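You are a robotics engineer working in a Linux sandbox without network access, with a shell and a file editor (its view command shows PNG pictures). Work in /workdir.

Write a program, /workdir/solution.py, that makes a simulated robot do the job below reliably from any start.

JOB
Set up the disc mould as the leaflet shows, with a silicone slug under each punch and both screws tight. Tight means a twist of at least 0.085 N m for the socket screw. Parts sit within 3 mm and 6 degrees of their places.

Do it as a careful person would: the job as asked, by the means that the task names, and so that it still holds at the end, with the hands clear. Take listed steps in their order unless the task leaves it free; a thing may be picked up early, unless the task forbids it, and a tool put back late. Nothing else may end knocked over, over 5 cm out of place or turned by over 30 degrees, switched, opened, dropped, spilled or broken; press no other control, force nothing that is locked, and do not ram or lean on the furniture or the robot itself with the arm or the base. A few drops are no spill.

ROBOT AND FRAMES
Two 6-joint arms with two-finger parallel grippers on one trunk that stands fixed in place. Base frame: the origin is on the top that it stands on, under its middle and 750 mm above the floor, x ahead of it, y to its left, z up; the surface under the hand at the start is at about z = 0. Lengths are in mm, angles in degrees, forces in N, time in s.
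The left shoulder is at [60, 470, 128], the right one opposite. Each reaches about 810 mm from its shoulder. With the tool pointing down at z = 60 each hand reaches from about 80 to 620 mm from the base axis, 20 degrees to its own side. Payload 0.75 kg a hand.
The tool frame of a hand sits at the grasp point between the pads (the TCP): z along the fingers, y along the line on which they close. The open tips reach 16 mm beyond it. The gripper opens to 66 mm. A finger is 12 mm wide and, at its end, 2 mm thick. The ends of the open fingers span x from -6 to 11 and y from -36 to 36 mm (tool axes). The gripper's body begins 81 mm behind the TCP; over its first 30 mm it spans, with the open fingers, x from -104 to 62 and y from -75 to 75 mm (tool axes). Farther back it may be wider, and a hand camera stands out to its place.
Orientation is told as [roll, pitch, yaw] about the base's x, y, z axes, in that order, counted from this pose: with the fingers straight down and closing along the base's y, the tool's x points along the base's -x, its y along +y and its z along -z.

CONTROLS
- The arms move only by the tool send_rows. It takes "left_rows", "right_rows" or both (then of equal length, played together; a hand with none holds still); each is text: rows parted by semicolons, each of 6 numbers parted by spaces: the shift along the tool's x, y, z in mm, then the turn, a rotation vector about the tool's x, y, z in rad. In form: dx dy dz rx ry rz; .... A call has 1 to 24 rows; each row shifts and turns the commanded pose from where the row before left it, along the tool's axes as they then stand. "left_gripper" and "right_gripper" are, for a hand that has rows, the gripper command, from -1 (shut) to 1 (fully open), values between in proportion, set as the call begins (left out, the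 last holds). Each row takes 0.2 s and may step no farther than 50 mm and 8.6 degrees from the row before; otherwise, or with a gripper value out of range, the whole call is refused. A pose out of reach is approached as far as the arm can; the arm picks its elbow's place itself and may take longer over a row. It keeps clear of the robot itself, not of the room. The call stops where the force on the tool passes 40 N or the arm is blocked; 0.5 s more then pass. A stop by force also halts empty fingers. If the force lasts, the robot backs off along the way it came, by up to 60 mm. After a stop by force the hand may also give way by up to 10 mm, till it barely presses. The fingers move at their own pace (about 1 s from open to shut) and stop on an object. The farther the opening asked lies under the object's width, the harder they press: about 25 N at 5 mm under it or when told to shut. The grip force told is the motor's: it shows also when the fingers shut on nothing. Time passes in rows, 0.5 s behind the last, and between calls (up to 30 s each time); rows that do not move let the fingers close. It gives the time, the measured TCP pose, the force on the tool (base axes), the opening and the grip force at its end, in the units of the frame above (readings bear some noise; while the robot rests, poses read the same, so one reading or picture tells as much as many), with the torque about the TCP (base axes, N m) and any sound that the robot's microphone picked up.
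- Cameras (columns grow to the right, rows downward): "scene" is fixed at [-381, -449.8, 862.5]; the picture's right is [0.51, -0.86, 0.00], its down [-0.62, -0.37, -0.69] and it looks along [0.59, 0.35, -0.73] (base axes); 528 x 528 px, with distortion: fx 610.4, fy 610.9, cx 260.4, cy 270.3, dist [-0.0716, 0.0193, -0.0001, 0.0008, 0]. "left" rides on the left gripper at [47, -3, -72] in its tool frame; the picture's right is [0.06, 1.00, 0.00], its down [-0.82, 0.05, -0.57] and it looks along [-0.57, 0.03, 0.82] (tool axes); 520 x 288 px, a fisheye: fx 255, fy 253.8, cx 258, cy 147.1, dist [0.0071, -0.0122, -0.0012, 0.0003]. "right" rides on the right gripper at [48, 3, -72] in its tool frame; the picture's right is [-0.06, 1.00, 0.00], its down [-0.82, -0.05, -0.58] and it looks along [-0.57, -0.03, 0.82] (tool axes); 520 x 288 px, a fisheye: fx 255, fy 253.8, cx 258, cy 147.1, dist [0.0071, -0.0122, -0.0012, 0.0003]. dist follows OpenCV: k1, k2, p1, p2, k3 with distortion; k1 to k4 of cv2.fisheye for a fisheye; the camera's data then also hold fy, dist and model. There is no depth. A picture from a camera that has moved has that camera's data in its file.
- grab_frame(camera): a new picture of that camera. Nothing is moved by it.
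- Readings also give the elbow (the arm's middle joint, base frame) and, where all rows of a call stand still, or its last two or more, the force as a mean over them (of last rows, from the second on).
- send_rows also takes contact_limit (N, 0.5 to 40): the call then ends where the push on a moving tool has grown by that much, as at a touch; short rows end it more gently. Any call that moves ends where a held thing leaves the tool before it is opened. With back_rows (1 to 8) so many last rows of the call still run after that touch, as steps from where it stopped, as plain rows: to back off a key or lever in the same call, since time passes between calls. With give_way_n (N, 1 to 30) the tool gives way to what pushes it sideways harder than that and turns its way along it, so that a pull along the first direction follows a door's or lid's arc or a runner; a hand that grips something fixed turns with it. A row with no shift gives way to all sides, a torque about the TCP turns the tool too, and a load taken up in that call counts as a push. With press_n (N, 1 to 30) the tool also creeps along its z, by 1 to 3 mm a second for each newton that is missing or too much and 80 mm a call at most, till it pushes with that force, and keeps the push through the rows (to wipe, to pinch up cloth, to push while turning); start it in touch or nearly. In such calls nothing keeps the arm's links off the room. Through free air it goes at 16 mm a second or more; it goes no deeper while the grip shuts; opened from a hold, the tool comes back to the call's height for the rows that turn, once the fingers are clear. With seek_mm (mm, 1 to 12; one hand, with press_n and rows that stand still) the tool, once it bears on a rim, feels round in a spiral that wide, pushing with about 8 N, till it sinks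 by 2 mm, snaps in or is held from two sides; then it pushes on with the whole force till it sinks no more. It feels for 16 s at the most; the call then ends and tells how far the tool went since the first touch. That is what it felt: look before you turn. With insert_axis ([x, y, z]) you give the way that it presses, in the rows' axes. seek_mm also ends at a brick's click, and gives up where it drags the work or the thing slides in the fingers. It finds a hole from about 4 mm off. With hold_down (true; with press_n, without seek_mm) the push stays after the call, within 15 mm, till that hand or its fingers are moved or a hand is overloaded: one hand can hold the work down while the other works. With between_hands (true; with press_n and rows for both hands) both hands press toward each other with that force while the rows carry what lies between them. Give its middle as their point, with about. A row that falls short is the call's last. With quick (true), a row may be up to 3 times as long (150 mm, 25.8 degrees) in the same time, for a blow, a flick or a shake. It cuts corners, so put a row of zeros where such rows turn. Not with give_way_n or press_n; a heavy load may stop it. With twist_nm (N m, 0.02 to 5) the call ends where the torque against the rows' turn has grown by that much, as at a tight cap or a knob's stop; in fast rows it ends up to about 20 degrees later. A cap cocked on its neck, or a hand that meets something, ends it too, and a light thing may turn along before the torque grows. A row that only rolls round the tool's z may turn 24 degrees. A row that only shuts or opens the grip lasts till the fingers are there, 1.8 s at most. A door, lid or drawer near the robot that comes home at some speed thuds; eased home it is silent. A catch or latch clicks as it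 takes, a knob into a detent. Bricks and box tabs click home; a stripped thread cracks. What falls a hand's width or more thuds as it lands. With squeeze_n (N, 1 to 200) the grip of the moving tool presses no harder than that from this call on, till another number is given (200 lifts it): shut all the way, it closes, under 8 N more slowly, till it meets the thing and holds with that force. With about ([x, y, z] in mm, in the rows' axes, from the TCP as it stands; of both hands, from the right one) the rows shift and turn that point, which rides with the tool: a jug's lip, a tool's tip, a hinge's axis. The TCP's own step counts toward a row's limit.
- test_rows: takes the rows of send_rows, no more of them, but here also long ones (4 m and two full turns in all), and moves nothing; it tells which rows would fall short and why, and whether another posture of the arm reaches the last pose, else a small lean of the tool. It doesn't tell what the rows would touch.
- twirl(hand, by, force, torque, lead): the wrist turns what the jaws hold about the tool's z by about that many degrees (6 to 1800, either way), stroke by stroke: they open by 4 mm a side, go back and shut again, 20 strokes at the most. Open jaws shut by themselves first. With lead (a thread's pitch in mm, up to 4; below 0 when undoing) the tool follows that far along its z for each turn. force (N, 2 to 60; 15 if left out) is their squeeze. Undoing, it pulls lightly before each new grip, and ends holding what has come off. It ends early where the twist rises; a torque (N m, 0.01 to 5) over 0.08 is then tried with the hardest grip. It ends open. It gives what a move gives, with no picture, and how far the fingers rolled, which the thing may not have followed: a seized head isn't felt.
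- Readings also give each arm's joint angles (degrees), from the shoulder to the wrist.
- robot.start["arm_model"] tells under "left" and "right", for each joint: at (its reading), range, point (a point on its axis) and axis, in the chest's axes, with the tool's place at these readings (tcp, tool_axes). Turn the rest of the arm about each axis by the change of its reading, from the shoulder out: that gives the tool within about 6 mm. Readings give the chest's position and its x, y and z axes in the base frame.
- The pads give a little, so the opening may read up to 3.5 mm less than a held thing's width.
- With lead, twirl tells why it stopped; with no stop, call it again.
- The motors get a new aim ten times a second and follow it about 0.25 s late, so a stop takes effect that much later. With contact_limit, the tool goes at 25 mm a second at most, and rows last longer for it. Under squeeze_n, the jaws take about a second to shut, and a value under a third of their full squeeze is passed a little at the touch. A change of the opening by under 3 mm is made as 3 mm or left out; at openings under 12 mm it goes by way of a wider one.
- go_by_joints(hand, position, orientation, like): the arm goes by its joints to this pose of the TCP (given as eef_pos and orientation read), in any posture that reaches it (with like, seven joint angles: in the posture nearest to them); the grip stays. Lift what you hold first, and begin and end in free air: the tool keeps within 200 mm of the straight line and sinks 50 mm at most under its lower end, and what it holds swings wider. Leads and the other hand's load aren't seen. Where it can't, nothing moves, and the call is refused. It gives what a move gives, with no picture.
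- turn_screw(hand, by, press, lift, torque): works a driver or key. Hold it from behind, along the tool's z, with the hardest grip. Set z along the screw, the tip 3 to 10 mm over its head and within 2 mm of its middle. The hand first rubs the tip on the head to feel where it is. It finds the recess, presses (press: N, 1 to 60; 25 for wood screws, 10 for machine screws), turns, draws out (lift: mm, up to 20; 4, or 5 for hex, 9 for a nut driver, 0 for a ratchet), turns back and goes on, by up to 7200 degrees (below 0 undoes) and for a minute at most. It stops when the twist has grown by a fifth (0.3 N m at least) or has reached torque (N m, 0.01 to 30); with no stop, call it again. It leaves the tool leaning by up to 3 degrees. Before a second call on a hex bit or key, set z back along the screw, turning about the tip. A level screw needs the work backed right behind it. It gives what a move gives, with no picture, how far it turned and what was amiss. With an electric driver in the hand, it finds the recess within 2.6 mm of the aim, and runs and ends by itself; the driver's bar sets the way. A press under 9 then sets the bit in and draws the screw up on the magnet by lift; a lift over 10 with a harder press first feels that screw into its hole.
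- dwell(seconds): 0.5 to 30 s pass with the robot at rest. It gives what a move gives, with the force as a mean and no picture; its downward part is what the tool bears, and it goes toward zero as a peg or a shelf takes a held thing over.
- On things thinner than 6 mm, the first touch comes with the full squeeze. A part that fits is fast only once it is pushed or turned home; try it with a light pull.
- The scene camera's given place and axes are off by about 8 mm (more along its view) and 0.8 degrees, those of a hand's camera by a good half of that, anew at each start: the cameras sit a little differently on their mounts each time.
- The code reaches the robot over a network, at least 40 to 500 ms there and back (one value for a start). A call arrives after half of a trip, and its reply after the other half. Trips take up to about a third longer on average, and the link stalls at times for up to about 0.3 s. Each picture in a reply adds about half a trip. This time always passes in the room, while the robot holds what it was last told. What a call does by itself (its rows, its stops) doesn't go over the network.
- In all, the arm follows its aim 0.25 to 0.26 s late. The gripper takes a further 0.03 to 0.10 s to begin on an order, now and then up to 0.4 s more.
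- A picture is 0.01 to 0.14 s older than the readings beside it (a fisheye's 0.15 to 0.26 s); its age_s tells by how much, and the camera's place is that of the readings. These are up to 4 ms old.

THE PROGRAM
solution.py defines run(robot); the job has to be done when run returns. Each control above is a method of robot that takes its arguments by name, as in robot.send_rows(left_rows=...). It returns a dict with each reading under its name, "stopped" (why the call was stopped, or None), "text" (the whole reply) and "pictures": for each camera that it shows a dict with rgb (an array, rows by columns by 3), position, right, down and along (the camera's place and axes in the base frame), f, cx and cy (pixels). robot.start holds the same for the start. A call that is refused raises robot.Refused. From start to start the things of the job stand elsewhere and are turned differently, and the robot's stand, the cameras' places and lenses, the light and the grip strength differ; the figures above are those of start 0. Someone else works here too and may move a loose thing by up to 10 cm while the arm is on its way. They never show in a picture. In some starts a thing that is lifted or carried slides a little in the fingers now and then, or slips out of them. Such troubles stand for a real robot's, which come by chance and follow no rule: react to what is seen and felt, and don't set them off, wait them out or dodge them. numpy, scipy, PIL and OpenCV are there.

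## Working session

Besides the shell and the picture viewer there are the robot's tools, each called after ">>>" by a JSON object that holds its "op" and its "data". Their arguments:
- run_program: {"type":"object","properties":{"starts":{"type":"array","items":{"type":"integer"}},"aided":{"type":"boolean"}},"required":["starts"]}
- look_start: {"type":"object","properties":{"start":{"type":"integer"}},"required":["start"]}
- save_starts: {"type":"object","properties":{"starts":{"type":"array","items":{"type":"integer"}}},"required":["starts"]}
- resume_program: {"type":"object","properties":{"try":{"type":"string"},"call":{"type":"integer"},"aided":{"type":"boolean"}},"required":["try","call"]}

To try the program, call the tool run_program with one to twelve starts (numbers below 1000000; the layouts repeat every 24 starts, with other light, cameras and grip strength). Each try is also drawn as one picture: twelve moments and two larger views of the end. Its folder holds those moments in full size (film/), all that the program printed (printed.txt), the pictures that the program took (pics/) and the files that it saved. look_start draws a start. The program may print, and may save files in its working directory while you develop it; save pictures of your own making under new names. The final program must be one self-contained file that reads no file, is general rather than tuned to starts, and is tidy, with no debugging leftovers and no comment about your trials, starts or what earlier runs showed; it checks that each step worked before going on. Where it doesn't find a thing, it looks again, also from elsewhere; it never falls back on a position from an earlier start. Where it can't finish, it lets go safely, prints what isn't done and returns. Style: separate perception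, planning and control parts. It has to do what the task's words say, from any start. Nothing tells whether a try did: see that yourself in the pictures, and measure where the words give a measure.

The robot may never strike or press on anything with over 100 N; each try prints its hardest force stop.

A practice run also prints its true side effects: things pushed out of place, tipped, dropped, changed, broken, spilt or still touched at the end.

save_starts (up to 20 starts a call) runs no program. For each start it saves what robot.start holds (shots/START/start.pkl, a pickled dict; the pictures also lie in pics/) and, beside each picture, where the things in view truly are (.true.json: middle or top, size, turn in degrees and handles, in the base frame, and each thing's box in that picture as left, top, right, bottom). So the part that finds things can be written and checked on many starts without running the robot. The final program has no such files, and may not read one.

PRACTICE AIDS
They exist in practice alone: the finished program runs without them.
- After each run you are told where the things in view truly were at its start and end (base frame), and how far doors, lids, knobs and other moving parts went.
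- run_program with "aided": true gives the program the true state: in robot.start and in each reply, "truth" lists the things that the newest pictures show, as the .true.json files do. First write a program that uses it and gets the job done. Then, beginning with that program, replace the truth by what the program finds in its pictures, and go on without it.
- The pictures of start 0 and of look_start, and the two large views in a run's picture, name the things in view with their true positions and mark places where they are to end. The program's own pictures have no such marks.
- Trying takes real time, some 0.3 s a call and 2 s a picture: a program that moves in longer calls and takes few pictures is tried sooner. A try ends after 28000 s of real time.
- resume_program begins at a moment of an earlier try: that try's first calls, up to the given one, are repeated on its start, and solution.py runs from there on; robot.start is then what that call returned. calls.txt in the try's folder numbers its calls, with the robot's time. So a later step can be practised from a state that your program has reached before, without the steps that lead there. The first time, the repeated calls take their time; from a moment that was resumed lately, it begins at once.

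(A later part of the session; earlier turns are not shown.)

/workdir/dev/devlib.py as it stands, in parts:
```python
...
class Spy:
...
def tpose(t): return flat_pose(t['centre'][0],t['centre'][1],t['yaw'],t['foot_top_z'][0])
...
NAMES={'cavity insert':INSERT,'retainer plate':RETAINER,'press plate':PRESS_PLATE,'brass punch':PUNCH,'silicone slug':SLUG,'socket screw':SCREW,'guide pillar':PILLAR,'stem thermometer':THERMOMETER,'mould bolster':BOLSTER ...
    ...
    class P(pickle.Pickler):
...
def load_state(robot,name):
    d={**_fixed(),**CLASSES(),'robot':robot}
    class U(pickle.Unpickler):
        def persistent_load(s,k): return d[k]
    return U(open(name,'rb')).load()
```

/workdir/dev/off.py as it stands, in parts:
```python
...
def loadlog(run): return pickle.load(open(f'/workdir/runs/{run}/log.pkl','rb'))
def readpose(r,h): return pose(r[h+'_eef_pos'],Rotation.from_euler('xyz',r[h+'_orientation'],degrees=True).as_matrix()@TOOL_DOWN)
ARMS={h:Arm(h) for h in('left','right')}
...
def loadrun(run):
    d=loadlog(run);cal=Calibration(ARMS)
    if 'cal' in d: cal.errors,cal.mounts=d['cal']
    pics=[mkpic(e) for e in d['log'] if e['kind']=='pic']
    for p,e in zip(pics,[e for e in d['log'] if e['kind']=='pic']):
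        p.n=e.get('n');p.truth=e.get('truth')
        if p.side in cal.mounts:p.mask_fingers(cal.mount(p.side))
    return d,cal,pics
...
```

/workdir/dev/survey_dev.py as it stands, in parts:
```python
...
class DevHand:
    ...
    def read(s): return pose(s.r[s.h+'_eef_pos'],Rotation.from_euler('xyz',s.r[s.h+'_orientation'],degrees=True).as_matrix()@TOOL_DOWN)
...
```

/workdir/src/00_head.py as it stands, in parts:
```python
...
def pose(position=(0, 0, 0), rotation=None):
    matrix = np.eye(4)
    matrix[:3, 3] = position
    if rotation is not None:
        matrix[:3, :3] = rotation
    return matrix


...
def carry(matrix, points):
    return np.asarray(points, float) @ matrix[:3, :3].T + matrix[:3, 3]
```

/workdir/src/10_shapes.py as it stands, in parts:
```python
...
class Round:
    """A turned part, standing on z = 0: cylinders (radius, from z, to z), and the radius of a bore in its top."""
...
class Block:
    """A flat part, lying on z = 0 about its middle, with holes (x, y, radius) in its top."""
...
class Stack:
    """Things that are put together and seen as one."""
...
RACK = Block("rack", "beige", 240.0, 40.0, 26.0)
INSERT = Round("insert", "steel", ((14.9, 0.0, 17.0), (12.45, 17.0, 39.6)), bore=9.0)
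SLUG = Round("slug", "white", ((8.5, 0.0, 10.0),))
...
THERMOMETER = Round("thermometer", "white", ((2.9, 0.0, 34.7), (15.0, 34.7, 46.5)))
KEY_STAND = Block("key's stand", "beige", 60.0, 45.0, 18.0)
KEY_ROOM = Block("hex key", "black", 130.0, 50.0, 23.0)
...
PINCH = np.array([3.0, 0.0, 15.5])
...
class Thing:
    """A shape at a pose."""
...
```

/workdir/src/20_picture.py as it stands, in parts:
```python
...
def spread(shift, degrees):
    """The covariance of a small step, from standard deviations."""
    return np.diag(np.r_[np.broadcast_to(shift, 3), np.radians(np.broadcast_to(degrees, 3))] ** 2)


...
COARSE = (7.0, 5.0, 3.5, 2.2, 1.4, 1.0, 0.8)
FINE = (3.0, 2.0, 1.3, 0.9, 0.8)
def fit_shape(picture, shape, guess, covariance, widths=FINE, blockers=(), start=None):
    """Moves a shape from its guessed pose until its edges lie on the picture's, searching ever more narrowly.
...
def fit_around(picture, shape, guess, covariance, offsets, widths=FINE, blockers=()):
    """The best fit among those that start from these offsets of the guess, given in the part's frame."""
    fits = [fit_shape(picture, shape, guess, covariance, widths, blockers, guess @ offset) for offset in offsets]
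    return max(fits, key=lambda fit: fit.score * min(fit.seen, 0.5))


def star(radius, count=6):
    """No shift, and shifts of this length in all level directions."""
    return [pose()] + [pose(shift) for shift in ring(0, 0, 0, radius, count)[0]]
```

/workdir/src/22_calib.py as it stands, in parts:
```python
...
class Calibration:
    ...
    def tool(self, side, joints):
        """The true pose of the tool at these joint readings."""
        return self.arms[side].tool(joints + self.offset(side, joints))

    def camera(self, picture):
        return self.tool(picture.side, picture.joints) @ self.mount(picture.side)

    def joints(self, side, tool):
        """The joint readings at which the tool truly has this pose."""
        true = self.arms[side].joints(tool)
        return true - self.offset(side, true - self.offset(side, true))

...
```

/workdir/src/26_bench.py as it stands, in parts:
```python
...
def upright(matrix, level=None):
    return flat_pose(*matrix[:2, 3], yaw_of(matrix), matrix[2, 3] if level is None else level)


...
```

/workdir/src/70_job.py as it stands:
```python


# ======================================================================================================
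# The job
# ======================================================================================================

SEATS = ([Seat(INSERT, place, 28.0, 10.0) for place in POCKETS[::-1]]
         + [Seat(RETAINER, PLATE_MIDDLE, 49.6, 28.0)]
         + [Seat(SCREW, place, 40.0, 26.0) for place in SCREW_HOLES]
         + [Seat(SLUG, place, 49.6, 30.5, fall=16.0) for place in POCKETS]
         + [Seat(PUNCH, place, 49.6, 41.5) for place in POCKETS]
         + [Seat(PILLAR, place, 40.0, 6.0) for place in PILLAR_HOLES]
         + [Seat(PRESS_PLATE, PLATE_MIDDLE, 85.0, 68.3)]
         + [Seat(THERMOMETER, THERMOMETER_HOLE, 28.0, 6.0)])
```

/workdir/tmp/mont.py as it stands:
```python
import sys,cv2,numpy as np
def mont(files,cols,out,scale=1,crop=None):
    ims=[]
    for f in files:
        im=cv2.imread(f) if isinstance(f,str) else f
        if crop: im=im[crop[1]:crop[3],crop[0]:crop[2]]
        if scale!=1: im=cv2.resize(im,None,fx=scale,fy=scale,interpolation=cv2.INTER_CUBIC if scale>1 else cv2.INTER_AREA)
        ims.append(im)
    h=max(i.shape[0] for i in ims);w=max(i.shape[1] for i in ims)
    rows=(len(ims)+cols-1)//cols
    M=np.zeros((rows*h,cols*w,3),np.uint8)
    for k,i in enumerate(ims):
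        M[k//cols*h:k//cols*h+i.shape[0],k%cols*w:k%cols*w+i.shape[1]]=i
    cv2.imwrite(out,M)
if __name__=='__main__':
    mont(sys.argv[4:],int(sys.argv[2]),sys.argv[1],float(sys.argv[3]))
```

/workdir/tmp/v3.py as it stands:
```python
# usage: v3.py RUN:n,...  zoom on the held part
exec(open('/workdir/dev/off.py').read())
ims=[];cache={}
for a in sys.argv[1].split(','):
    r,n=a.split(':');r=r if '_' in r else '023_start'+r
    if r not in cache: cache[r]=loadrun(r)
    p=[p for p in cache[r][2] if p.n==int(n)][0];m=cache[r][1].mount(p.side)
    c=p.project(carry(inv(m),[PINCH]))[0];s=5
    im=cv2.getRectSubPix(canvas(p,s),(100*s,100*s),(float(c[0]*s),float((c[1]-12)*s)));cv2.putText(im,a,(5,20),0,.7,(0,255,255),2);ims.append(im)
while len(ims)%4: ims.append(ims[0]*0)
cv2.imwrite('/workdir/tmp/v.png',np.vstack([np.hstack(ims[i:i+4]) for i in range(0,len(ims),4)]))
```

```bash
cd /workdir && sed -n '/== 14 press/,/== 15/p' runs/023_start7/notes.txt | cut -c1-170; sed -n '/== 3 ret/,$p' runs/023_start9/notes.txt | cut -c1-170;  sed -n '/== 3 ret/,/== 4/p' runs/023_start5/notes.txt | grep -v " gap " | cut -c1-170
```

```text
 889 == 14 press plate
 891  take press plate left 0 180.0 [236.09 230.62   0.  ]
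 895   spare press plate 0.95 0.62 [ 0.18 -1.17 -0.13]
 897   spare press plate 0.95 0.62 [ 0.3   0.48 -0.46]
 902   shut 49.6 32.9 [ 1.39 -0.15 -1.55]
 904   held 0.91 0.57 [ 0.26  0.26 -1.5  -0.22 -0.24  0.12] slid 0.92 [ 0.5   0.27 -1.65 -0.29 -0.25  0.12] 49.6
 907   held 0.36 0.57 [ 0.23  0.23  1.9  -0.53 -1.03 -1.14] slid 0.91 [0.31 0.22 5.21 0.07 0.08 0.22] 49.6
 907   group bolster 0.67 0.25 [-0.39 -0.08 -0.76 -0.22  0.11 -0.05]
 910   held 0.91 0.58 [ 0.09  0.    0.14 -0.02 -0.26 -0.02] slid 0.91 [ 0.15  0.    0.16 -0.01 -0.31 -0.03] 49.6
 910   group bolster 0.00 0.00 [-0.  0.  0. -0.  0.  0.]
 910   group bolster 0.00 0.00 [-0.  0.  0. -0.  0.  0.]
 910   peck 0 [ 0.02  0.68  1.9   0.38  0.31 -0.04]
 911      gap 1.9 miss 0.8 down 0.0 lag -inf [-0.08  0.69  2.  ]
 912      gap 2.0 miss 0.8 down 0.0 lag -inf [-0.08  0.58  2.3 ]
 913      gap 2.3 miss 0.8 down 1.7 lag -inf [-0.11 -0.18 -2.38]
 914      gap -2.4 miss 0.5 down 1.7 lag 0.0 [-0.56 -0.09 -4.  ]
 918      sunk 10.5 lag 5.6
 920      sunk 8.7 lag 6.0
 921      sunk 7.6 lag 4.8
 922      sunk 7.6 lag 5.0
 922   sunk to 74.9
 925   group bolster 0.77 0.61 [-1.1  -0.19  0.25  0.04 -0.04  0.26]
 925   check 0.88 0.56 [-0.04 -0.01  0.24  0.11  0.19  0.06] [([68.0, 80.0], 0, -120.0)]
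 925 == 15 thermometer
 180 == 3 retainer plate
 180  take retainer plate left 0 180.0 [141.79 207.99   0.  ]
 184   spare retainer plate 0.97 0.67 [-0.16  2.07 -0.64]
 186   spare retainer plate 0.97 0.70 [ 0.21 -1.06 -0.83]
 191   shut 49.5 33.1 [-1.9   2.25 -1.67]
 193   held 0.95 0.68 [-0.25  0.31 -1.59  0.08 -0.39  0.11] slid 0.95 [-0.2   0.3  -1.68  0.1  -0.35  0.11] 49.5
 193 TROUBLE Trouble the retainer plate lies askew in the hand
 195 END the retainer plate lies askew in the hand
 205 == 3 retainer plate
 205  take retainer plate left 0 180.0 [163.13 132.78   0.  ]
 209   spare retainer plate 0.96 0.70 [ 0.35 -0.32 -0.13]
 211   spare retainer plate 0.97 0.70 [-0.04  0.28  0.12]
 214   shut 49.5 28.1 [ 0.45 -0.45 -0.26]
 215 TROUBLE Bump the left arm was stopped: stopped in row 7 (left hand): the held thing left the tool; the commanded pose is now the measured one
 242 cands retainer plate [([162.0, 135.0], 2.28)]
 242  take retainer plate left 0 180.0 [162.33 134.99   0.  ]
 246   spare retainer plate 0.96 0.71 [ 1.62 -0.1   0.3 ]
 248   spare retainer plate 0.96 0.70 [-0.98  0.16 -0.26]
 252   shut 49.5 27.5 [-0.1   0.39  0.34]
 254   held 0.95 0.67 [ 0.2   0.07  0.4   0.2   0.46 -0.07] slid 0.95 [ 0.19  0.07  0.43  0.23  0.45 -0.06] 49.5
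 257   held 0.94 0.67 [ 0.16  0.07  0.51  0.2   0.48 -0.08] slid 0.94 [ 0.15  0.07  0.54  0.25  0.47 -0.08] 49.5
 257   group bolster 0.69 0.33 [-0.15  0.4  -0.37  0.04 -0.07 -0.04]
 257   target 0.61 0.40 [-0.27  0.31  0.01]
 260   held 0.94 0.67 [ 0.22  0.06  0.39  0.08  0.47 -0.1 ] slid 0.94 [ 0.21  0.06  0.41  0.09  0.45 -0.1 ] 49.5
 260   group bolster 0.00 0.00 [ 0.  0.  0. -0.  0.  0.]
 260   group bolster 0.00 0.00 [ 0.  0.  0. -0.  0.  0.]
 260   peck 0 [ 0.79 -0.01  5.38  0.1  -0.01 -0.17]
 269   held 0.94 0.67 [ 0.24  0.07  0.4   0.07  0.43 -0.08] slid 0.94 [ 0.24  0.07  0.43  0.09  0.4  -0.07] 49.5
 269   group bolster 0.00 0.00 [ 0.  0.  0.  0. -0.  0.]
 269   group bolster 0.00 0.00 [ 0.  0.  0.  0. -0.  0.]
 269   peck 1 [-0.26  0.69 -1.66  0.56  0.37  0.2 ]
 288   held 0.94 0.67 [ 0.2   0.06  0.4   0.07  0.47 -0.08] slid 0.94 [ 0.19  0.06  0.42  0.09  0.46 -0.08] 49.5
 288   group bolster 0.00 0.00 [-0. -0.  0.  0. -0. -0.]
 288   group bolster 0.00 0.00 [-0. -0.  0.  0. -0. -0.]
 288   peck 2 [-0.    0.41 -0.44  0.5   0.17  0.21]
 305   held 0.94 0.67 [ 0.25  0.07  0.4   0.04  0.41 -0.08] slid 0.94 [ 0.24  0.07  0.43  0.03  0.4  -0.08] 49.5
 305   group bolster 0.00 0.00 [-0.  0.  0.  0.  0. -0.]
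 305   group bolster 0.00 0.00 [-0.  0.  0.  0.  0. -0.]
 305   peck 3 [ 0.1   0.89  0.14  0.26  0.24 -0.1 ]
 329      sunk 1.7 lag 5.6
 329   sunk to 28.7
 332   group bolster 0.81 0.75 [ 0.16  0.9   0.22 -0.18 -0.36 -0.16]
 332   check 0.95 0.38 [ 0.38  0.18  0.24  0.19 -0.   -0.03] [([28.0, 40.0], 0, -90.0)]
 332 == 4 screw
```

```bash
cd /workdir && cat > tmp/f1.py <<'E'
exec(open('/workdir/dev/off.py').read())
d=loadlog(sys.argv[1]);h=sys.argv[2];a,b=map(int,sys.argv[3:5])
for e in d['log']:
    if a<=e['n']<=b and e['kind']!='pic':
        r=e['r'];T=readpose(r,h);print(e['n'],e['kind'][:4],len(e['k'].get(h+'_rows','').split(';')),T[:3,3],ARMS[h].joints(T).round(1),r[h+'_ft_force'],r[h+'_finger_gap'],(r['stopped'] or '')[:50])
E
python tmp/f1.py 023_start12 right 739 761;  python - <<'E'
exec(open('/workdir/dev/off.py').read())
for s in (1,2,4,5,7,9,11,12):
    d=loadlog('023_start%d'%s);o=[]
    for e in d['log']:
        if e['kind']=='send_rows':
            h='left' if 'left_rows' in e['k'] else 'right';o.append((round(norm(e['r'][h+'_ft_force'])),e['n'],e['tag'][:9]))
    print(s,np.percentile([x[0] for x in o],[50,90]),sorted(o)[-5:])
E
```

```text
739 send 12 [131.2 -50.1  97.1] [78.9 28.8 75.7  3.1 93.4  3.2] [-2.3, -11.3, -2.6] 15.6 
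741 send 2 [132.2 -48.7  81.6] [79.1 29.3 77.8  2.6 89.9  3.6] [0.5, 0.6, 3.5] 15.6 
743 send 1 [131.9 -48.3  78.2] [79.1 29.5 78.1  2.5 89.3  3.7] [0.3, 2.9, 4.1] 15.6 
744 send 1 [131.7 -48.9  74.4] [79.1 30.  78.1  2.6 89.3  3.6] [0.3, -0.8, 2.5] 15.6 
745 send 1 [131.7 -49.2  70.9] [79.2 30.4 78.1  2.5 89.2  3.6] [-1.1, -3.6, 1.9] 15.6 
746 send 1 [131.7 -49.3  70.7] [79.2 30.4 78.2  2.5 89.2  3.6] [0.2, 1.5, 2.4] 15.6 
747 send 1 [131.6 -49.6  68.3] [79.2 30.7 78.2  2.5 89.1  3.6] [-2.0, -6.8, 3.4] 15.6 
748 send 1 [131.6 -49.6  68.2] [79.2 30.8 78.1  2.5 89.2  3.6] [-1.7, -8.1, 4.6] 15.6 
749 send 1 [131.6 -49.6  68.2] [79.2 30.9 78.   2.5 89.4  3.6] [-0.7, -2.0, 8.1] 15.6 
751 send 1 [131.6 -49.6  68.1] [79.2 30.9 78.   2.5 89.4  3.6] [-0.7, -6.0, 12.6] 15.6 
752 send 1 [131.6 -49.5  68. ] [79.2 31.  77.9  2.4 89.5  3.7] [-0.9, -8.3, 15.5] 15.6 
753 send 1 [131.6 -49.5  67.9] [79.2 31.  77.9  2.4 89.5  3.7] [-1.9, -8.9, 20.8] 15.6 
754 send 1 [131.6 -49.3  67.9] [79.2 31.3 77.4  2.4 90.   3.6] [-1.7, -6.4, 25.5] 15.6 
755 send 1 [131.6 -49.3  67.8] [79.2 31.4 77.3  2.5 90.1  3.5] [-2.1, -12.8, 25.8] 15.6 
756 send 1 [131.6 -49.2  67.8] [79.2 31.4 77.3  2.5 90.1  3.5] [-1.0, -7.0, 31.8] 15.6 
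757 send 1 [131.7 -49.2  68. ] [79.2 31.4 77.3  2.5 90.2  3.4] [-1.0, -6.2, 35.5] 15.6 
759 send 1 [131.7 -49.1  68. ] [79.2 31.4 77.2  2.5 90.2  3.4] [-4.4, -17.2, 35.1] 15.6 
760 send 1 [131.8 -49.1  68.4] [79.1 31.4 77.2  2.5 90.3  3.4] [1.2, 4.8, 3.9] 15.6 stopped in row 1 (right hand): the force on the to
761 send 3 [132.8 -47.9 107.8] [79.1 28.8 73.7  2.4 95.4  3.8] [-0.4, 1.6, -5.8] 15.6 
1 [5. 9.] [(15, 108, '0 insert'), (15, 227, '3 retaine'), (16, 119, '0 insert'), (16, 120, '0 insert'), (18, 106, '0 insert')]
2 [ 7. 10.] [(10, 70, ''), (10, 116, ''), (10, 122, ''), (11, 73, ''), (11, 151, '')]
4 [ 5. 11.] [(15, 347, '4 screw'), (15, 577, '6 slug'), (17, 126, '0 insert'), (20, 128, '0 insert'), (21, 134, '0 insert')]
5 [ 6. 12.] [(19, 962, '14 press '), (20, 256, '3 retaine'), (21, 271, '3 retaine'), (23, 110, '0 insert'), (23, 258, '3 retaine')]
7 [ 6. 10.] [(17, 924, '14 press '), (18, 908, '14 press '), (20, 915, '14 press '), (23, 909, '14 press '), (23, 916, '14 press ')]
9 [ 6.  12.5] [(18, 90, '0 insert'), (18, 125, '1 insert'), (19, 96, '0 insert'), (20, 102, '0 insert'), (21, 111, '1 insert')]
11 [ 6. 13.] [(20, 719, '6 slug'), (21, 292, '3 retaine'), (22, 106, '0 insert'), (22, 148, '0 insert'), (22, 250, '3 retaine')]
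12 [ 6. 11.] [(26, 754, '8 slug'), (29, 755, '8 slug'), (33, 756, '8 slug'), (36, 757, '8 slug'), (39, 759, '8 slug')]
```

```bash
cd /workdir && cat > tmp/s3.py <<'E'
exec(open('/workdir/dev/off.py').read())
S=pickle.load(open('/workdir/tmp/S.pkl','rb'))
def ev(n,sh):
    o=[]
    for s,p,C,T in S[n]:
        bl=[Thing(Block('r','b',300,300,26),inv(C)@T@pose((0,0,-T[2,3])))] if T[2,3]>1 else []
        f=fit_around(p,sh,inv(C)@T,spread((4,4,.1),(.3,.3,1)),star(3,4),COARSE[2:],bl);o.append(f.score)
    return np.mean(o)
def tune(n,make,x,steps):
    x=np.array(x,float);best=ev(n,make(x));b0=best
    for it in range(2):
        for k,st in enumerate(steps):
            for sg in (1,-1):
                while True:
                    y=x.copy();y[k]+=sg*st/(1+it);v=ev(n,make(y))
                    if v>best+1e-4: x,best=y,v
                    else: break
    print(n,'%.3f -> %.3f'%(b0,best),x)
tune('silicone slug',lambda x:Round('s','w',((x[0],0,x[1]),)),[8.5,10],[.1,.5])
tune('brass punch',lambda x:Round('s','w',((8.4,0,x[1]),(x[0],x[1],26.7))),[12.25,16.3],[.1,.5])
tune('socket screw',lambda x:Round('s','w',((2.5,0,x[1]),(x[0],x[1],26))),[4.75,19.5],[.1,.5])
tune('guide pillar',lambda x:Round('s','w',((x[0],0,x[1]),)),[6,79],[.1,.5])
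tune('stem thermometer',lambda x:Round('s','w',((2.9,0,x[1]),(x[0],x[1],46.5))),[15,34.7],[.15,.5])
tune('cavity insert',lambda x:Round('s','w',((x[0],0,x[1]),(x[2],x[1],39.6)),x[3]),[14.9,17,12.45,9],[.1,.5,.1,.1])
E
time python tmp/s3.py; python - <<'E'
exec(open('/workdir/dev/off.py').read())
for s in (1,4,5,7,9,11,12):
    d=loadlog('023_start%d'%s);R={e['n']:e for e in d['log']};o={'left':[],'right':[]};prev=None
    for l in open('/workdir/runs/023_start%d/notes.txt'%s):
        w=l.split()
        if len(w)>2 and w[1]=='gap' and float(w[2])>2.5 and float(w[6])>0:
            e=R[int(w[0])];h='left' if 'left_rows' in e['k'] else 'right';o[h].append(e['r'][h+'_ft_force'][2])
    print(s,{h:np.percentile(v,[0,50,90,100]) for h,v in o.items() if v})
E
```

```text
silicone slug 0.757 -> 0.853 [8.3  9.25]
brass punch 0.704 -> 0.787 [11.95 15.8 ]
socket screw 0.807 -> 0.810 [ 4.65 18.5 ]
guide pillar 0.769 -> 0.798 [ 5.8  79.75]
stem thermometer 0.552 -> 0.690 [14.55 37.95]
cavity insert 0.627 -> 0.658 [14.75 18.75 12.25  9.  ]
1 {'left': array([-2.3,  1.7,  3. ,  3.1])}
4 {'left': array([-3.  ,  0.75,  1.3 ,  2.  ]), 'right': array([-1.8 , -0.35,  2.64,  3.6 ])}
5 {'left': array([-3.5 , -1.4 ,  0.55,  1.6 ]), 'right': array([-0.6 ,  2.  , 11.18, 15.3 ])}
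7 {'left': array([-1.2 ,  1.1 ,  1.46,  1.7 ]), 'right': array([-1.8 ,  1.3 ,  3.18,  3.9 ])}
9 {'left': array([-0.5 ,  1.1 ,  3.05,  3.1 ])}
11 {'left': array([-3.7 , -0.65,  1.6 ,  3.8 ]), 'right': array([-0.9 ,  1.1 ,  5.78,  9.1 ])}
12 {'left': array([-2.9 ,  0.1 ,  1.74,  3.2 ]), 'right': array([-0.5 ,  3.7 , 32.13, 35.5 ])}
real	1m12.761s
user	1m11.585s
sys	0m0.275s
```

```bash
cd /workdir && cat > tmp/h5.py <<'E'
exec(open('/workdir/dev/off.py').read())
exec(open('/workdir/src/50_hand.py').read());exec(open('/workdir/src/52_insert.py').read());exec(open('/workdir/src/60_fitter.py').read());exec(open('/workdir/src/70_job.py').read())
src=open('/workdir/dev/devlib.py').read();exec(src)
run=sys.argv[1];d,cal,pics=loadrun(run);P={p.n:p for p in pics}
for k,ns in ((4,(338,340,346,349,351)),(12,(827,829,834,837,839)),(13,(869,871,878,881,883))):
    F=load_state(None,'/workdir/runs/%s/state%d.pkl'%(run,k));B=F.bench
    for n in ns:
        if n not in P: continue
        p=P[n];C=cal.camera(p);o=[]
        for holder,mem in ((B.rack,B.racked),(B.mould,B.members)):
            f=fit_around(p,Stack(tuple(mem)),inv(C)@upright(holder.pose,0.),spread((4,4,6),(.5,.5,1)),star(3),COARSE[1:])
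            if f.seen>.2: o.append('%s %.2f seen %.2f dz %.1f sd %.1f'%(holder.shape.name,f.score,f.seen,(C@f.pose)[2,3],np.sqrt(inv(f.information+inv(spread((4,4,6),(.5,.5,1))))[2,2])))
        print(n,C[:3,3].round(),o)
E
python tmp/h5.py 023_start5
```

```text
338 [ 266. -196.  157.] ['rack 0.87 seen 0.31 dz 0.7 sd 0.9', 'bolster 0.88 seen 0.28 dz -0.7 sd 0.5']
340 [ 267. -197.  137.] ['rack 0.86 seen 0.30 dz 0.5 sd 0.8', 'bolster 0.92 seen 0.21 dz -1.6 sd 0.5']
346 [ 267. -198.  156.] ['rack 0.72 seen 0.29 dz -0.1 sd 0.9', 'bolster 0.88 seen 0.29 dz -1.3 sd 0.5']
349 [184. -24. 183.] ['bolster 0.74 seen 0.35 dz -2.9 sd 0.7']
351 [188. -25. 162.] ['bolster 0.72 seen 0.32 dz -2.3 sd 0.6']
827 [ 261. -277.  205.] ['rack 0.82 seen 0.59 dz -0.1 sd 0.5', 'bolster 0.88 seen 0.30 dz -1.2 sd 0.8']
829 [ 261. -276.  181.] ['rack 0.81 seen 0.57 dz -0.0 sd 0.3']
834 [ 260. -280.  194.] ['rack 0.68 seen 0.56 dz -5.8 sd 0.5', 'bolster 0.93 seen 0.22 dz 0.2 sd 0.9']
837 [208. -27. 222.] ['bolster 0.69 seen 0.28 dz -4.0 sd 1.0']
839 [209. -27. 204.] ['bolster 0.65 seen 0.27 dz -3.7 sd 0.8']
869 [ 259. -317.  202.] ['rack 0.77 seen 0.74 dz 0.9 sd 0.6', 'bolster 0.87 seen 0.45 dz -0.3 sd 0.5']
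871 [ 258. -316.  181.] ['rack 0.76 seen 0.76 dz 0.5 sd 0.6', 'bolster 0.90 seen 0.24 dz 0.2 sd 0.7']
878 [ 254. -318.  198.] ['rack 0.72 seen 0.77 dz -0.0 sd 0.7', 'bolster 0.88 seen 0.39 dz -0.8 sd 0.6']
881 [ 181. -163.  222.] ['bolster 0.70 seen 0.51 dz -1.0 sd 0.4']
883 [ 185. -162.  206.] ['bolster 0.73 seen 0.49 dz -0.8 sd 0.3']
```

```bash
cd /workdir && python - <<'E'
p='src/10_shapes.py';s=open(p).read()
old=s[s.index('INSERT = Round('):s.index('KEY_STAND = ')]
new='''INSERT = Round("insert", "steel", ((14.75, 0.0, 18.3), (12.25, 18.3, 39.6)), bore=9.0)
SLUG = Round("slug", "white", ((8.3, 1.0, 10.3),))
PUNCH = Round("punch", "brass", ((8.4, 0.0, 16.0), (11.95, 16.0, 26.7)))
SCREW = Round("screw", "black", ((2.5, 0.0, 19.0), (4.65, 19.0, 26.0)))
PILLAR = Round("pillar", "steel", ((5.85, 0.0, 79.3),))
THERMOMETER = Round("thermometer", "white", ((2.9, 0.0, 37.5), (14.6, 37.5, 46.5)))
'''
open(p,'w').write(s.replace(old,new))
E
cat > tmp/h6.py <<'E'
exec(open('/workdir/dev/off.py').read())
for f in ('50_hand','52_insert','60_fitter','70_job'): exec(open('/workdir/src/%s.py'%f).read())
exec(open('/workdir/dev/devlib.py').read())
for run in sys.argv[1:]:
    d,cal,pics=loadrun(run);P={p.n:p for p in pics};rows=[]
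    for l in open('/workdir/runs/%s/notes.txt'%run):
        w=l.split()
        if len(w)<3: continue
        if w[1]=='==': k=int(w[2])
        if w[1]=='take': rows.append((k,w[2],[],[]))
        if w[1]=='spare': rows[-1][2].append(int(w[0]))
        if w[1]=='held': rows[-1][3].append(int(w[0]))
    for k,name,sp,he in rows:
        if name not in('insert','slug','punch') or len(he)<3: continue
        B=load_state(None,'/workdir/runs/%s/state%d.pkl'%(run,k)).bench;z=[];sh=SEATS[k].shape
        for n in he[:3]:
            p=P[n];tool=cal.tool(p.side,p.joints);t=min([t for t in p.truth if NAMES.get(t['name']) is sh],key=lambda t:norm(t['centre']-tool[:3,3]))
            z.append(t['centre'][2]-carry(tool,PINCH)[2])
            if n!=he[0]:
                C=cal.camera(p);f=fit_around(p,Stack(tuple(B.members)),inv(C)@upright(B.mould.pose,0.),spread((4,4,6),(.5,.5,1)),star(3),COARSE[1:],[Thing(sh,inv(C)@tpose(t))]);z[-1]+=(C@f.pose)[2,3];dm=(C@f.pose)[2,3]
        p=P[sp[-1]];C=cal.camera(p);tool=cal.tool(p.side,p.joints);t=min([t for t in p.truth if NAMES.get(t['name']) is sh],key=lambda t:norm(t['centre']-tool[:3,3]))
        f=fit_around(p,sh,inv(C)@tpose(t),spread((4,4,.5),(.3,.3,1)),star(3),COARSE[1:]);f=fit_shape(p,sh,f.pose,spread((4,4,6),(.3,.3,1)),FINE[2:])
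        print(run[4:],name,'site dz (truth) %.1f  by size %.1f   mould dz %.1f'%(np.mean(z[1:])-z[0],(C@f.pose)[2,3],dm))
E
python tmp/h6.py 023_start{5,7,9,11,12}
```

```text
start5 insert site dz (truth) 0.3  by size 0.3   mould dz 1.2
start5 insert site dz (truth) -0.7  by size -0.1   mould dz 0.4
start5 insert site dz (truth) -0.2  by size 0.1   mould dz 0.3
start5 slug site dz (truth) -1.4  by size -0.3   mould dz -1.7
start5 slug site dz (truth) 1.2  by size -1.5   mould dz -1.8
start5 slug site dz (truth) -1.7  by size -0.3   mould dz -1.5
start5 punch site dz (truth) -2.0  by size -1.7   mould dz -1.9
start5 punch site dz (truth) -1.0  by size 2.4   mould dz -1.9
start5 punch site dz (truth) -1.6  by size 1.5   mould dz -2.8
start7 insert site dz (truth) -1.6  by size -1.0   mould dz -2.1
start7 insert site dz (truth) -1.2  by size -0.9   mould dz -1.1
start7 insert site dz (truth) -2.5  by size -2.3   mould dz -1.6
start7 slug site dz (truth) -1.9  by size -2.7   mould dz -0.3
start7 slug site dz (truth) 0.0  by size -2.0   mould dz -0.4
start7 slug site dz (truth) -1.9  by size -1.5   mould dz -1.2
start7 punch site dz (truth) -0.5  by size 0.4   mould dz -0.4
start7 punch site dz (truth) -1.2  by size -1.3   mould dz -0.3
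start7 punch site dz (truth) -1.5  by size -2.6   mould dz 0.0
start9 insert site dz (truth) -0.6  by size -3.2   mould dz 0.5
start9 insert site dz (truth) -1.7  by size -1.0   mould dz -0.1
start9 insert site dz (truth) -1.1  by size -3.1   mould dz -0.2
start11 insert site dz (truth) 0.3  by size 0.2   mould dz 0.0
start11 insert site dz (truth) -1.1  by size -0.9   mould dz -2.0
start11 insert site dz (truth) -0.4  by size -0.5   mould dz -1.7
start11 slug site dz (truth) 0.8  by size 0.1   mould dz -0.1
start12 insert site dz (truth) 0.5  by size 0.8   mould dz 1.4
start12 insert site dz (truth) -0.3  by size 0.5   mould dz 0.2
start12 insert site dz (truth) 1.2  by size 2.0   mould dz 0.3
start12 slug site dz (truth) -1.2  by size -1.7   mould dz 1.0
start12 slug site dz (truth) -1.2  by size -0.5   mould dz 0.6
start12 slug site dz (truth) -1.5  by size -0.6   mould dz -0.0
```

```bash
cd /workdir && sed -n '/== 2 insert/,/== 3/p' runs/023_start12/notes.txt | awk '/ gap /{last=$0;next} {if(last)print last; last=""; print}' | sed 's/ slid.*//' | cut -c1-110 | head -48; python tmp/v3.py 12:176,12:182,12:206,12:290,11:91,11:96,11:121,11:144
```

```text
 163 == 2 insert
 163  take insert left -8 165.0 [-63.27  69.6    0.  ]
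 168   spare insert 0.79 1.00 [-0.16  1.51  0.75]
 170   spare insert 0.85 1.00 [-0.   -0.08 -0.06]
 174   shut 24.2 31.0 [-0.9   0.94  0.62]
 176   held 0.82 0.79 [-0.51 -0.2  -0.28 -0.4  -0.74 -0.14]
 180   held 0.76 0.79 [-0.57 -0.2  -0.06 -0.26 -0.48 -0.11]
 180   group bolster 0.90 0.49 [-0.37 -0.2   0.31  0.44 -0.26 -0.26]
 180   target 0.94 0.46 [0.07 0.05 0.11]
 182   held 0.80 0.79 [-0.6  -0.18 -0.08 -0.24 -0.44 -0.1 ]
 182   group bolster 0.88 0.51 [-0.24 -0.3   0.22  0.27 -0.19 -0.15]
 182   target 0.91 0.42 [ 0.1  -0.    0.19]
 182   peck 0 [-0.17 -1.32  7.35 -0.06  0.15 -0.09]
 189      gap -1.3 miss 2.7 down 1.7 lag 1.6 [-0.37  2.47 -1.44]
 190   held 0.77 0.78 [-0.45 -0.24 -0.32 -0.06  0.31 -0.07]
 190   group bolster 0.87 0.54 [-0.22 -0.37  0.18  0.26 -0.21 -0.16]
 190   target 0.91 0.37 [0.11 0.01 0.21]
 190   peck 1 [-0.48  2.95 -1.11  1.99  0.16 -0.41]
 205      gap -2.0 miss 0.2 down 1.7 lag 2.1 [ 0.08  0.52 -2.05]
 206   held 0.77 0.78 [-0.5  -0.27 -0.37 -0.03  0.22 -0.07]
 206   group bolster 0.88 0.53 [-0.25 -0.07  0.17  0.29 -0.18 -0.22]
 206   target 0.91 0.38 [0.12 0.01 0.2 ]
 206   peck 2 [-0.29  0.5  -2.02  1.6   0.09 -0.37]
 220      gap -1.2 miss 0.7 down 1.7 lag 3.0 [-0.6   1.27 -1.29]
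 221   held 0.78 0.77 [-0.57 -0.24 -0.37 -0.29  1.05 -0.13]
 221   group bolster 0.89 0.51 [-0.04 -0.41  0.1   0.3  -0.16 -0.18]
 221   target 0.90 0.37 [0.11 0.01 0.18]
 221   peck 3 [ 0.8   2.57 -1.2   2.74  0.04 -0.16]
 233      gap -1.2 miss 1.1 down 1.7 lag 1.8 [ 0.79  0.07 -1.67]
 234   held 0.77 0.78 [-0.55 -0.23 -0.27 -0.33  1.95 -0.13]
 234   group bolster 0.87 0.53 [-0.24 -0.01  0.15  0.28 -0.25 -0.17]
 234   target 0.90 0.37 [0.14 0.01 0.2 ]
 234   peck 4 [-0.47  1.27 -1.72  3.14  0.   -0.59]
 246      gap -0.9 miss 1.0 down 1.7 lag 2.9 [ 0.79 -0.84 -1.1 ]
 247   held 0.77 0.77 [-0.58 -0.24 -0.12 -0.07  2.65 -0.08]
 247   group bolster 0.88 0.53 [ 0.07 -0.3   0.09  0.22 -0.18 -0.13]
 247   target 0.91 0.41 [ 0.1  -0.02  0.2 ]
 247   peck 5 [ 0.2  -1.15 -1.22  3.24  0.09 -0.59]
 260      gap -0.2 miss 1.7 down 1.7 lag 1.6 [ 0.66 -1.58 -0.19]
 261   held 0.77 0.77 [-0.55 -0.24 -0.27  0.05  2.57 -0.05]
 261   group bolster 0.86 0.48 [-0.13 -0.26  0.27  0.31 -0.2  -0.16]
 261   target 0.90 0.40 [0.12 0.01 0.2 ]
 261   peck 6 [ 1.36 -2.64 -0.21  2.65  0.01 -0.39]
 273      gap -0.6 miss 2.0 down 1.7 lag 1.8 [ 0.42 -1.9  -0.67]
 274   held 0.79 0.77 [-0.54 -0.24 -0.21 -0.08  2.51 -0.08]
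 274   group bolster 0.87 0.51 [ 0.01 -0.19  0.19  0.31 -0.21 -0.15]
 274   target 0.92 0.41 [0.12 0.   0.19]
 274   peck 7 [ 0.45 -1.78 -0.64  2.89  0.08 -0.37]
```

View /workdir/tmp/v.png

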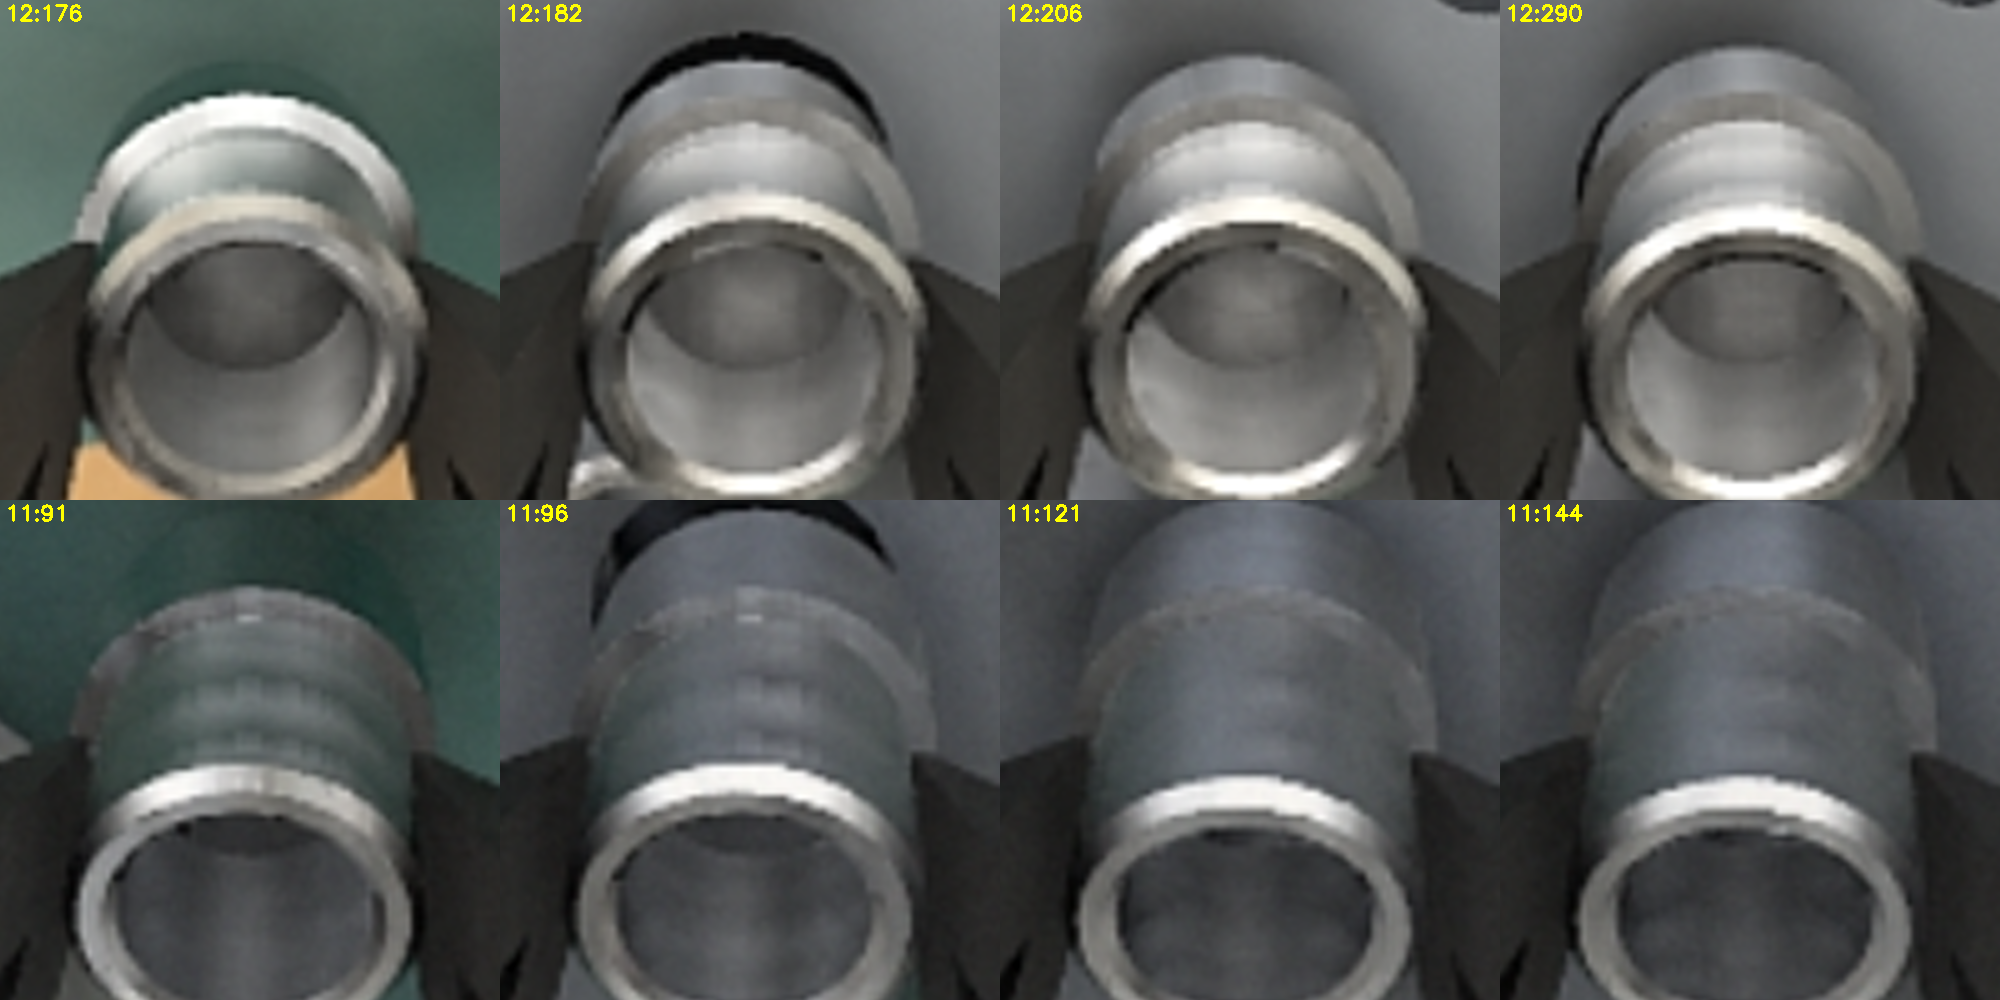

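```bash
cd /workdir && awk '$1>=182 && $1<=205 && / gap /' runs/023_start12/notes.txt | cut -c1-100; awk '$1>=96 && $1<=103 && (/ gap /||/peck/)' runs/023_start11/notes.txt | cut -c1-100; awk '$1>=260 && $1<=287 && / gap /' runs/023_start5/notes.txt | cut -c1-100;  python tmp/f1.py 023_start12 left 181 189
```

```text
 183      gap 7.4 miss 0.4 down 3.0 lag -inf [ 0.7  -0.69  4.11]
 184      gap 4.1 miss 0.6 down 2.1 lag 0.0 [ 1.08 -0.23  1.94]
 185      gap 1.9 miss 1.0 down 0.0 lag 0.0 [-0.08  0.53  0.66]
 186      gap 0.7 miss 0.7 down 1.7 lag -1.5 [0.11 1.1  0.19]
 187      gap 0.2 miss 1.1 down 1.7 lag -0.3 [-0.34  3.05 -1.33]
 188      gap -1.3 miss 2.7 down 1.7 lag -0.1 [-0.34  3.05 -1.33]
 189      gap -1.3 miss 2.7 down 1.7 lag 1.6 [-0.37  2.47 -1.44]
 195      gap 7.4 miss 2.9 down 3.0 lag -inf [-0.16 -2.42  6.93]
 196      gap 6.9 miss 1.1 down 3.0 lag -inf [-0.17  1.54  4.07]
 197      gap 4.1 miss 2.3 down 2.1 lag 0.0 [ 0.58 -0.18  3.13]
 198      gap 3.1 miss 0.7 down 0.0 lag 0.0 [ 0.58 -0.35  3.02]
 199      gap 3.0 miss 0.5 down 1.7 lag -0.1 [ 0.84 -1.13  2.41]
 200      gap 2.4 miss 1.0 down 0.0 lag 0.0 [ 0.46 -1.13  2.3 ]
 201      gap 2.3 miss 0.7 down 1.7 lag -0.4 [-0.24 -0.43  0.76]
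 202      gap 0.8 miss 0.4 down 1.7 lag -0.3 [-0.35  0.02 -1.  ]
 203      gap -1.0 miss 0.4 down 1.7 lag -0.4 [-0.55  0.02 -1.2 ]
 204      gap -1.2 miss 0.6 down 1.7 lag 1.2 [ 0.07  0.45 -1.96]
 205      gap -2.0 miss 0.2 down 1.7 lag 2.1 [ 0.08  0.52 -2.05]
  96   peck 0 [ 1.78 -0.44  8.17  0.33 -0.29 -0.08]
  97      gap 8.2 miss 1.7 down 3.0 lag -inf [ 1.51 -0.74  4.37]
  98      gap 4.4 miss 1.3 down 2.4 lag 0.0 [ 0.53  2.12 -1.34]
  99      gap -1.3 miss 2.0 down 1.7 lag -3.2 [ 0.53  2.12 -1.34]
 100      gap -1.3 miss 2.0 down 1.7 lag -1.4 [ 0.39  1.28 -1.56]
 101      gap -1.6 miss 1.1 down 1.7 lag 0.1 [ 0.98  0.17 -1.98]
 102      gap -2.0 miss 1.1 down 1.7 lag 1.4 [ 0.72  0.81 -1.77]
 103   peck 1 [ 0.08  2.21 -1.96  3.73  0.69 -0.34]
 261      gap 5.4 miss 0.9 down 3.0 lag -inf [-0.58  0.02  4.17]
 262      gap 4.2 miss 1.0 down 2.2 lag -inf [-0.47  0.64  1.86]
 263      gap 1.9 miss 1.1 down 0.0 lag 0.0 [-0.15  0.19  1.77]
 264      gap 1.8 miss 0.5 down 1.7 lag -0.1 [ 0.06 -1.12  1.58]
 265      gap 1.6 miss 0.9 down 0.0 lag 1.4 [ 0.07  0.17 -0.05]
 266      gap -0.1 miss 0.2 down 1.7 lag -0.2 [-0.26  0.87 -1.05]
 267      gap -1.1 miss 0.8 down 1.7 lag 0.5 [-0.26  0.87 -1.15]
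 268      gap -1.2 miss 0.8 down 1.7 lag 2.1 [-0.26  0.67 -1.65]
 274      gap 8.0 miss 2.1 down 3.0 lag -inf [ 0.15 -2.7   8.18]
 275      gap 8.2 miss 1.7 down 3.0 lag -inf [-0.68  0.46  8.17]
 276      gap 8.2 miss 1.8 down 3.0 lag -inf [1.32 0.16 6.77]
 277      gap 6.8 miss 1.5 down 3.0 lag 0.0 [ 0.99 -0.95  3.47]
 278      gap 3.5 miss 1.0 down 0.0 lag 0.0 [ 0.8  -1.05  3.17]
 279      gap 3.2 miss 0.9 down 0.0 lag -0.3 [-0.63 -1.54  2.96]
 280      gap 3.0 miss 1.4 down 0.0 lag -0.5 [-1.48  0.85  2.56]
 281      gap 2.6 miss 2.0 down 0.0 lag 0.0 [-0.84 -1.04  2.57]
 282      gap 2.6 miss 1.2 down 0.0 lag -0.0 [1.25 0.25 1.56]
 283      gap 1.6 miss 1.3 down 0.0 lag 0.0 [0.56 0.24 1.56]
 284      gap 1.6 miss 0.7 down 1.7 lag -0.0 [ 0.15 -0.49  2.36]
 285      gap 2.4 miss 0.2 down 1.7 lag 2.5 [ 0.27 -1.6   2.06]
 286      gap 2.1 miss 1.3 down 0.0 lag 3.9 [-0.16  0.07  1.56]
 287      gap 1.6 miss 0.4 down 1.7 lag 3.4 [ 0.01  0.45 -0.44]
181 send 2 [146.8   4.1  80.4] [79.3 32.2 71.6  0.5 84.1 -9.7] [1.2, -1.9, 1.6] 24.2 
183 send 1 [147.6   4.5  77.1] [79.2 32.6 71.7  0.3 84.  -9.7] [-0.5, -0.9, 1.9] 24.2 
184 send 1 [147.9   4.8  74.9] [79.2 32.8 71.8  0.2 83.9 -9.8] [-0.2, 0.5, 1.7] 24.2 
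185 send 1 [146.8   5.4  73.6] [79.3 32.8 72.   0.2 83.8 -9.8] [1.0, -2.6, 2.5] 24.2 
186 send 1 [146.9   5.9  73.1] [79.4 32.8 72.1  0.1 83.8 -9.8] [0.9, -1.6, 1.5] 24.2 
187 send 1 [146.5   7.4  71.5] [79.4 33.  72.1  0.1 84.2 -9.8] [-0.2, 8.5, 1.1] 24.2 
188 send 1 [146.5   7.4  71.5] [79.4 33.  72.1  0.1 84.2 -9.8] [-0.2, 2.7, 6.5] 24.2 
189 send 1 [146.4   6.9  71.4] [79.4 33.1 72.1  0.  84.1 -9.8] [0.8, 0.4, 6.5] 24.2 
```

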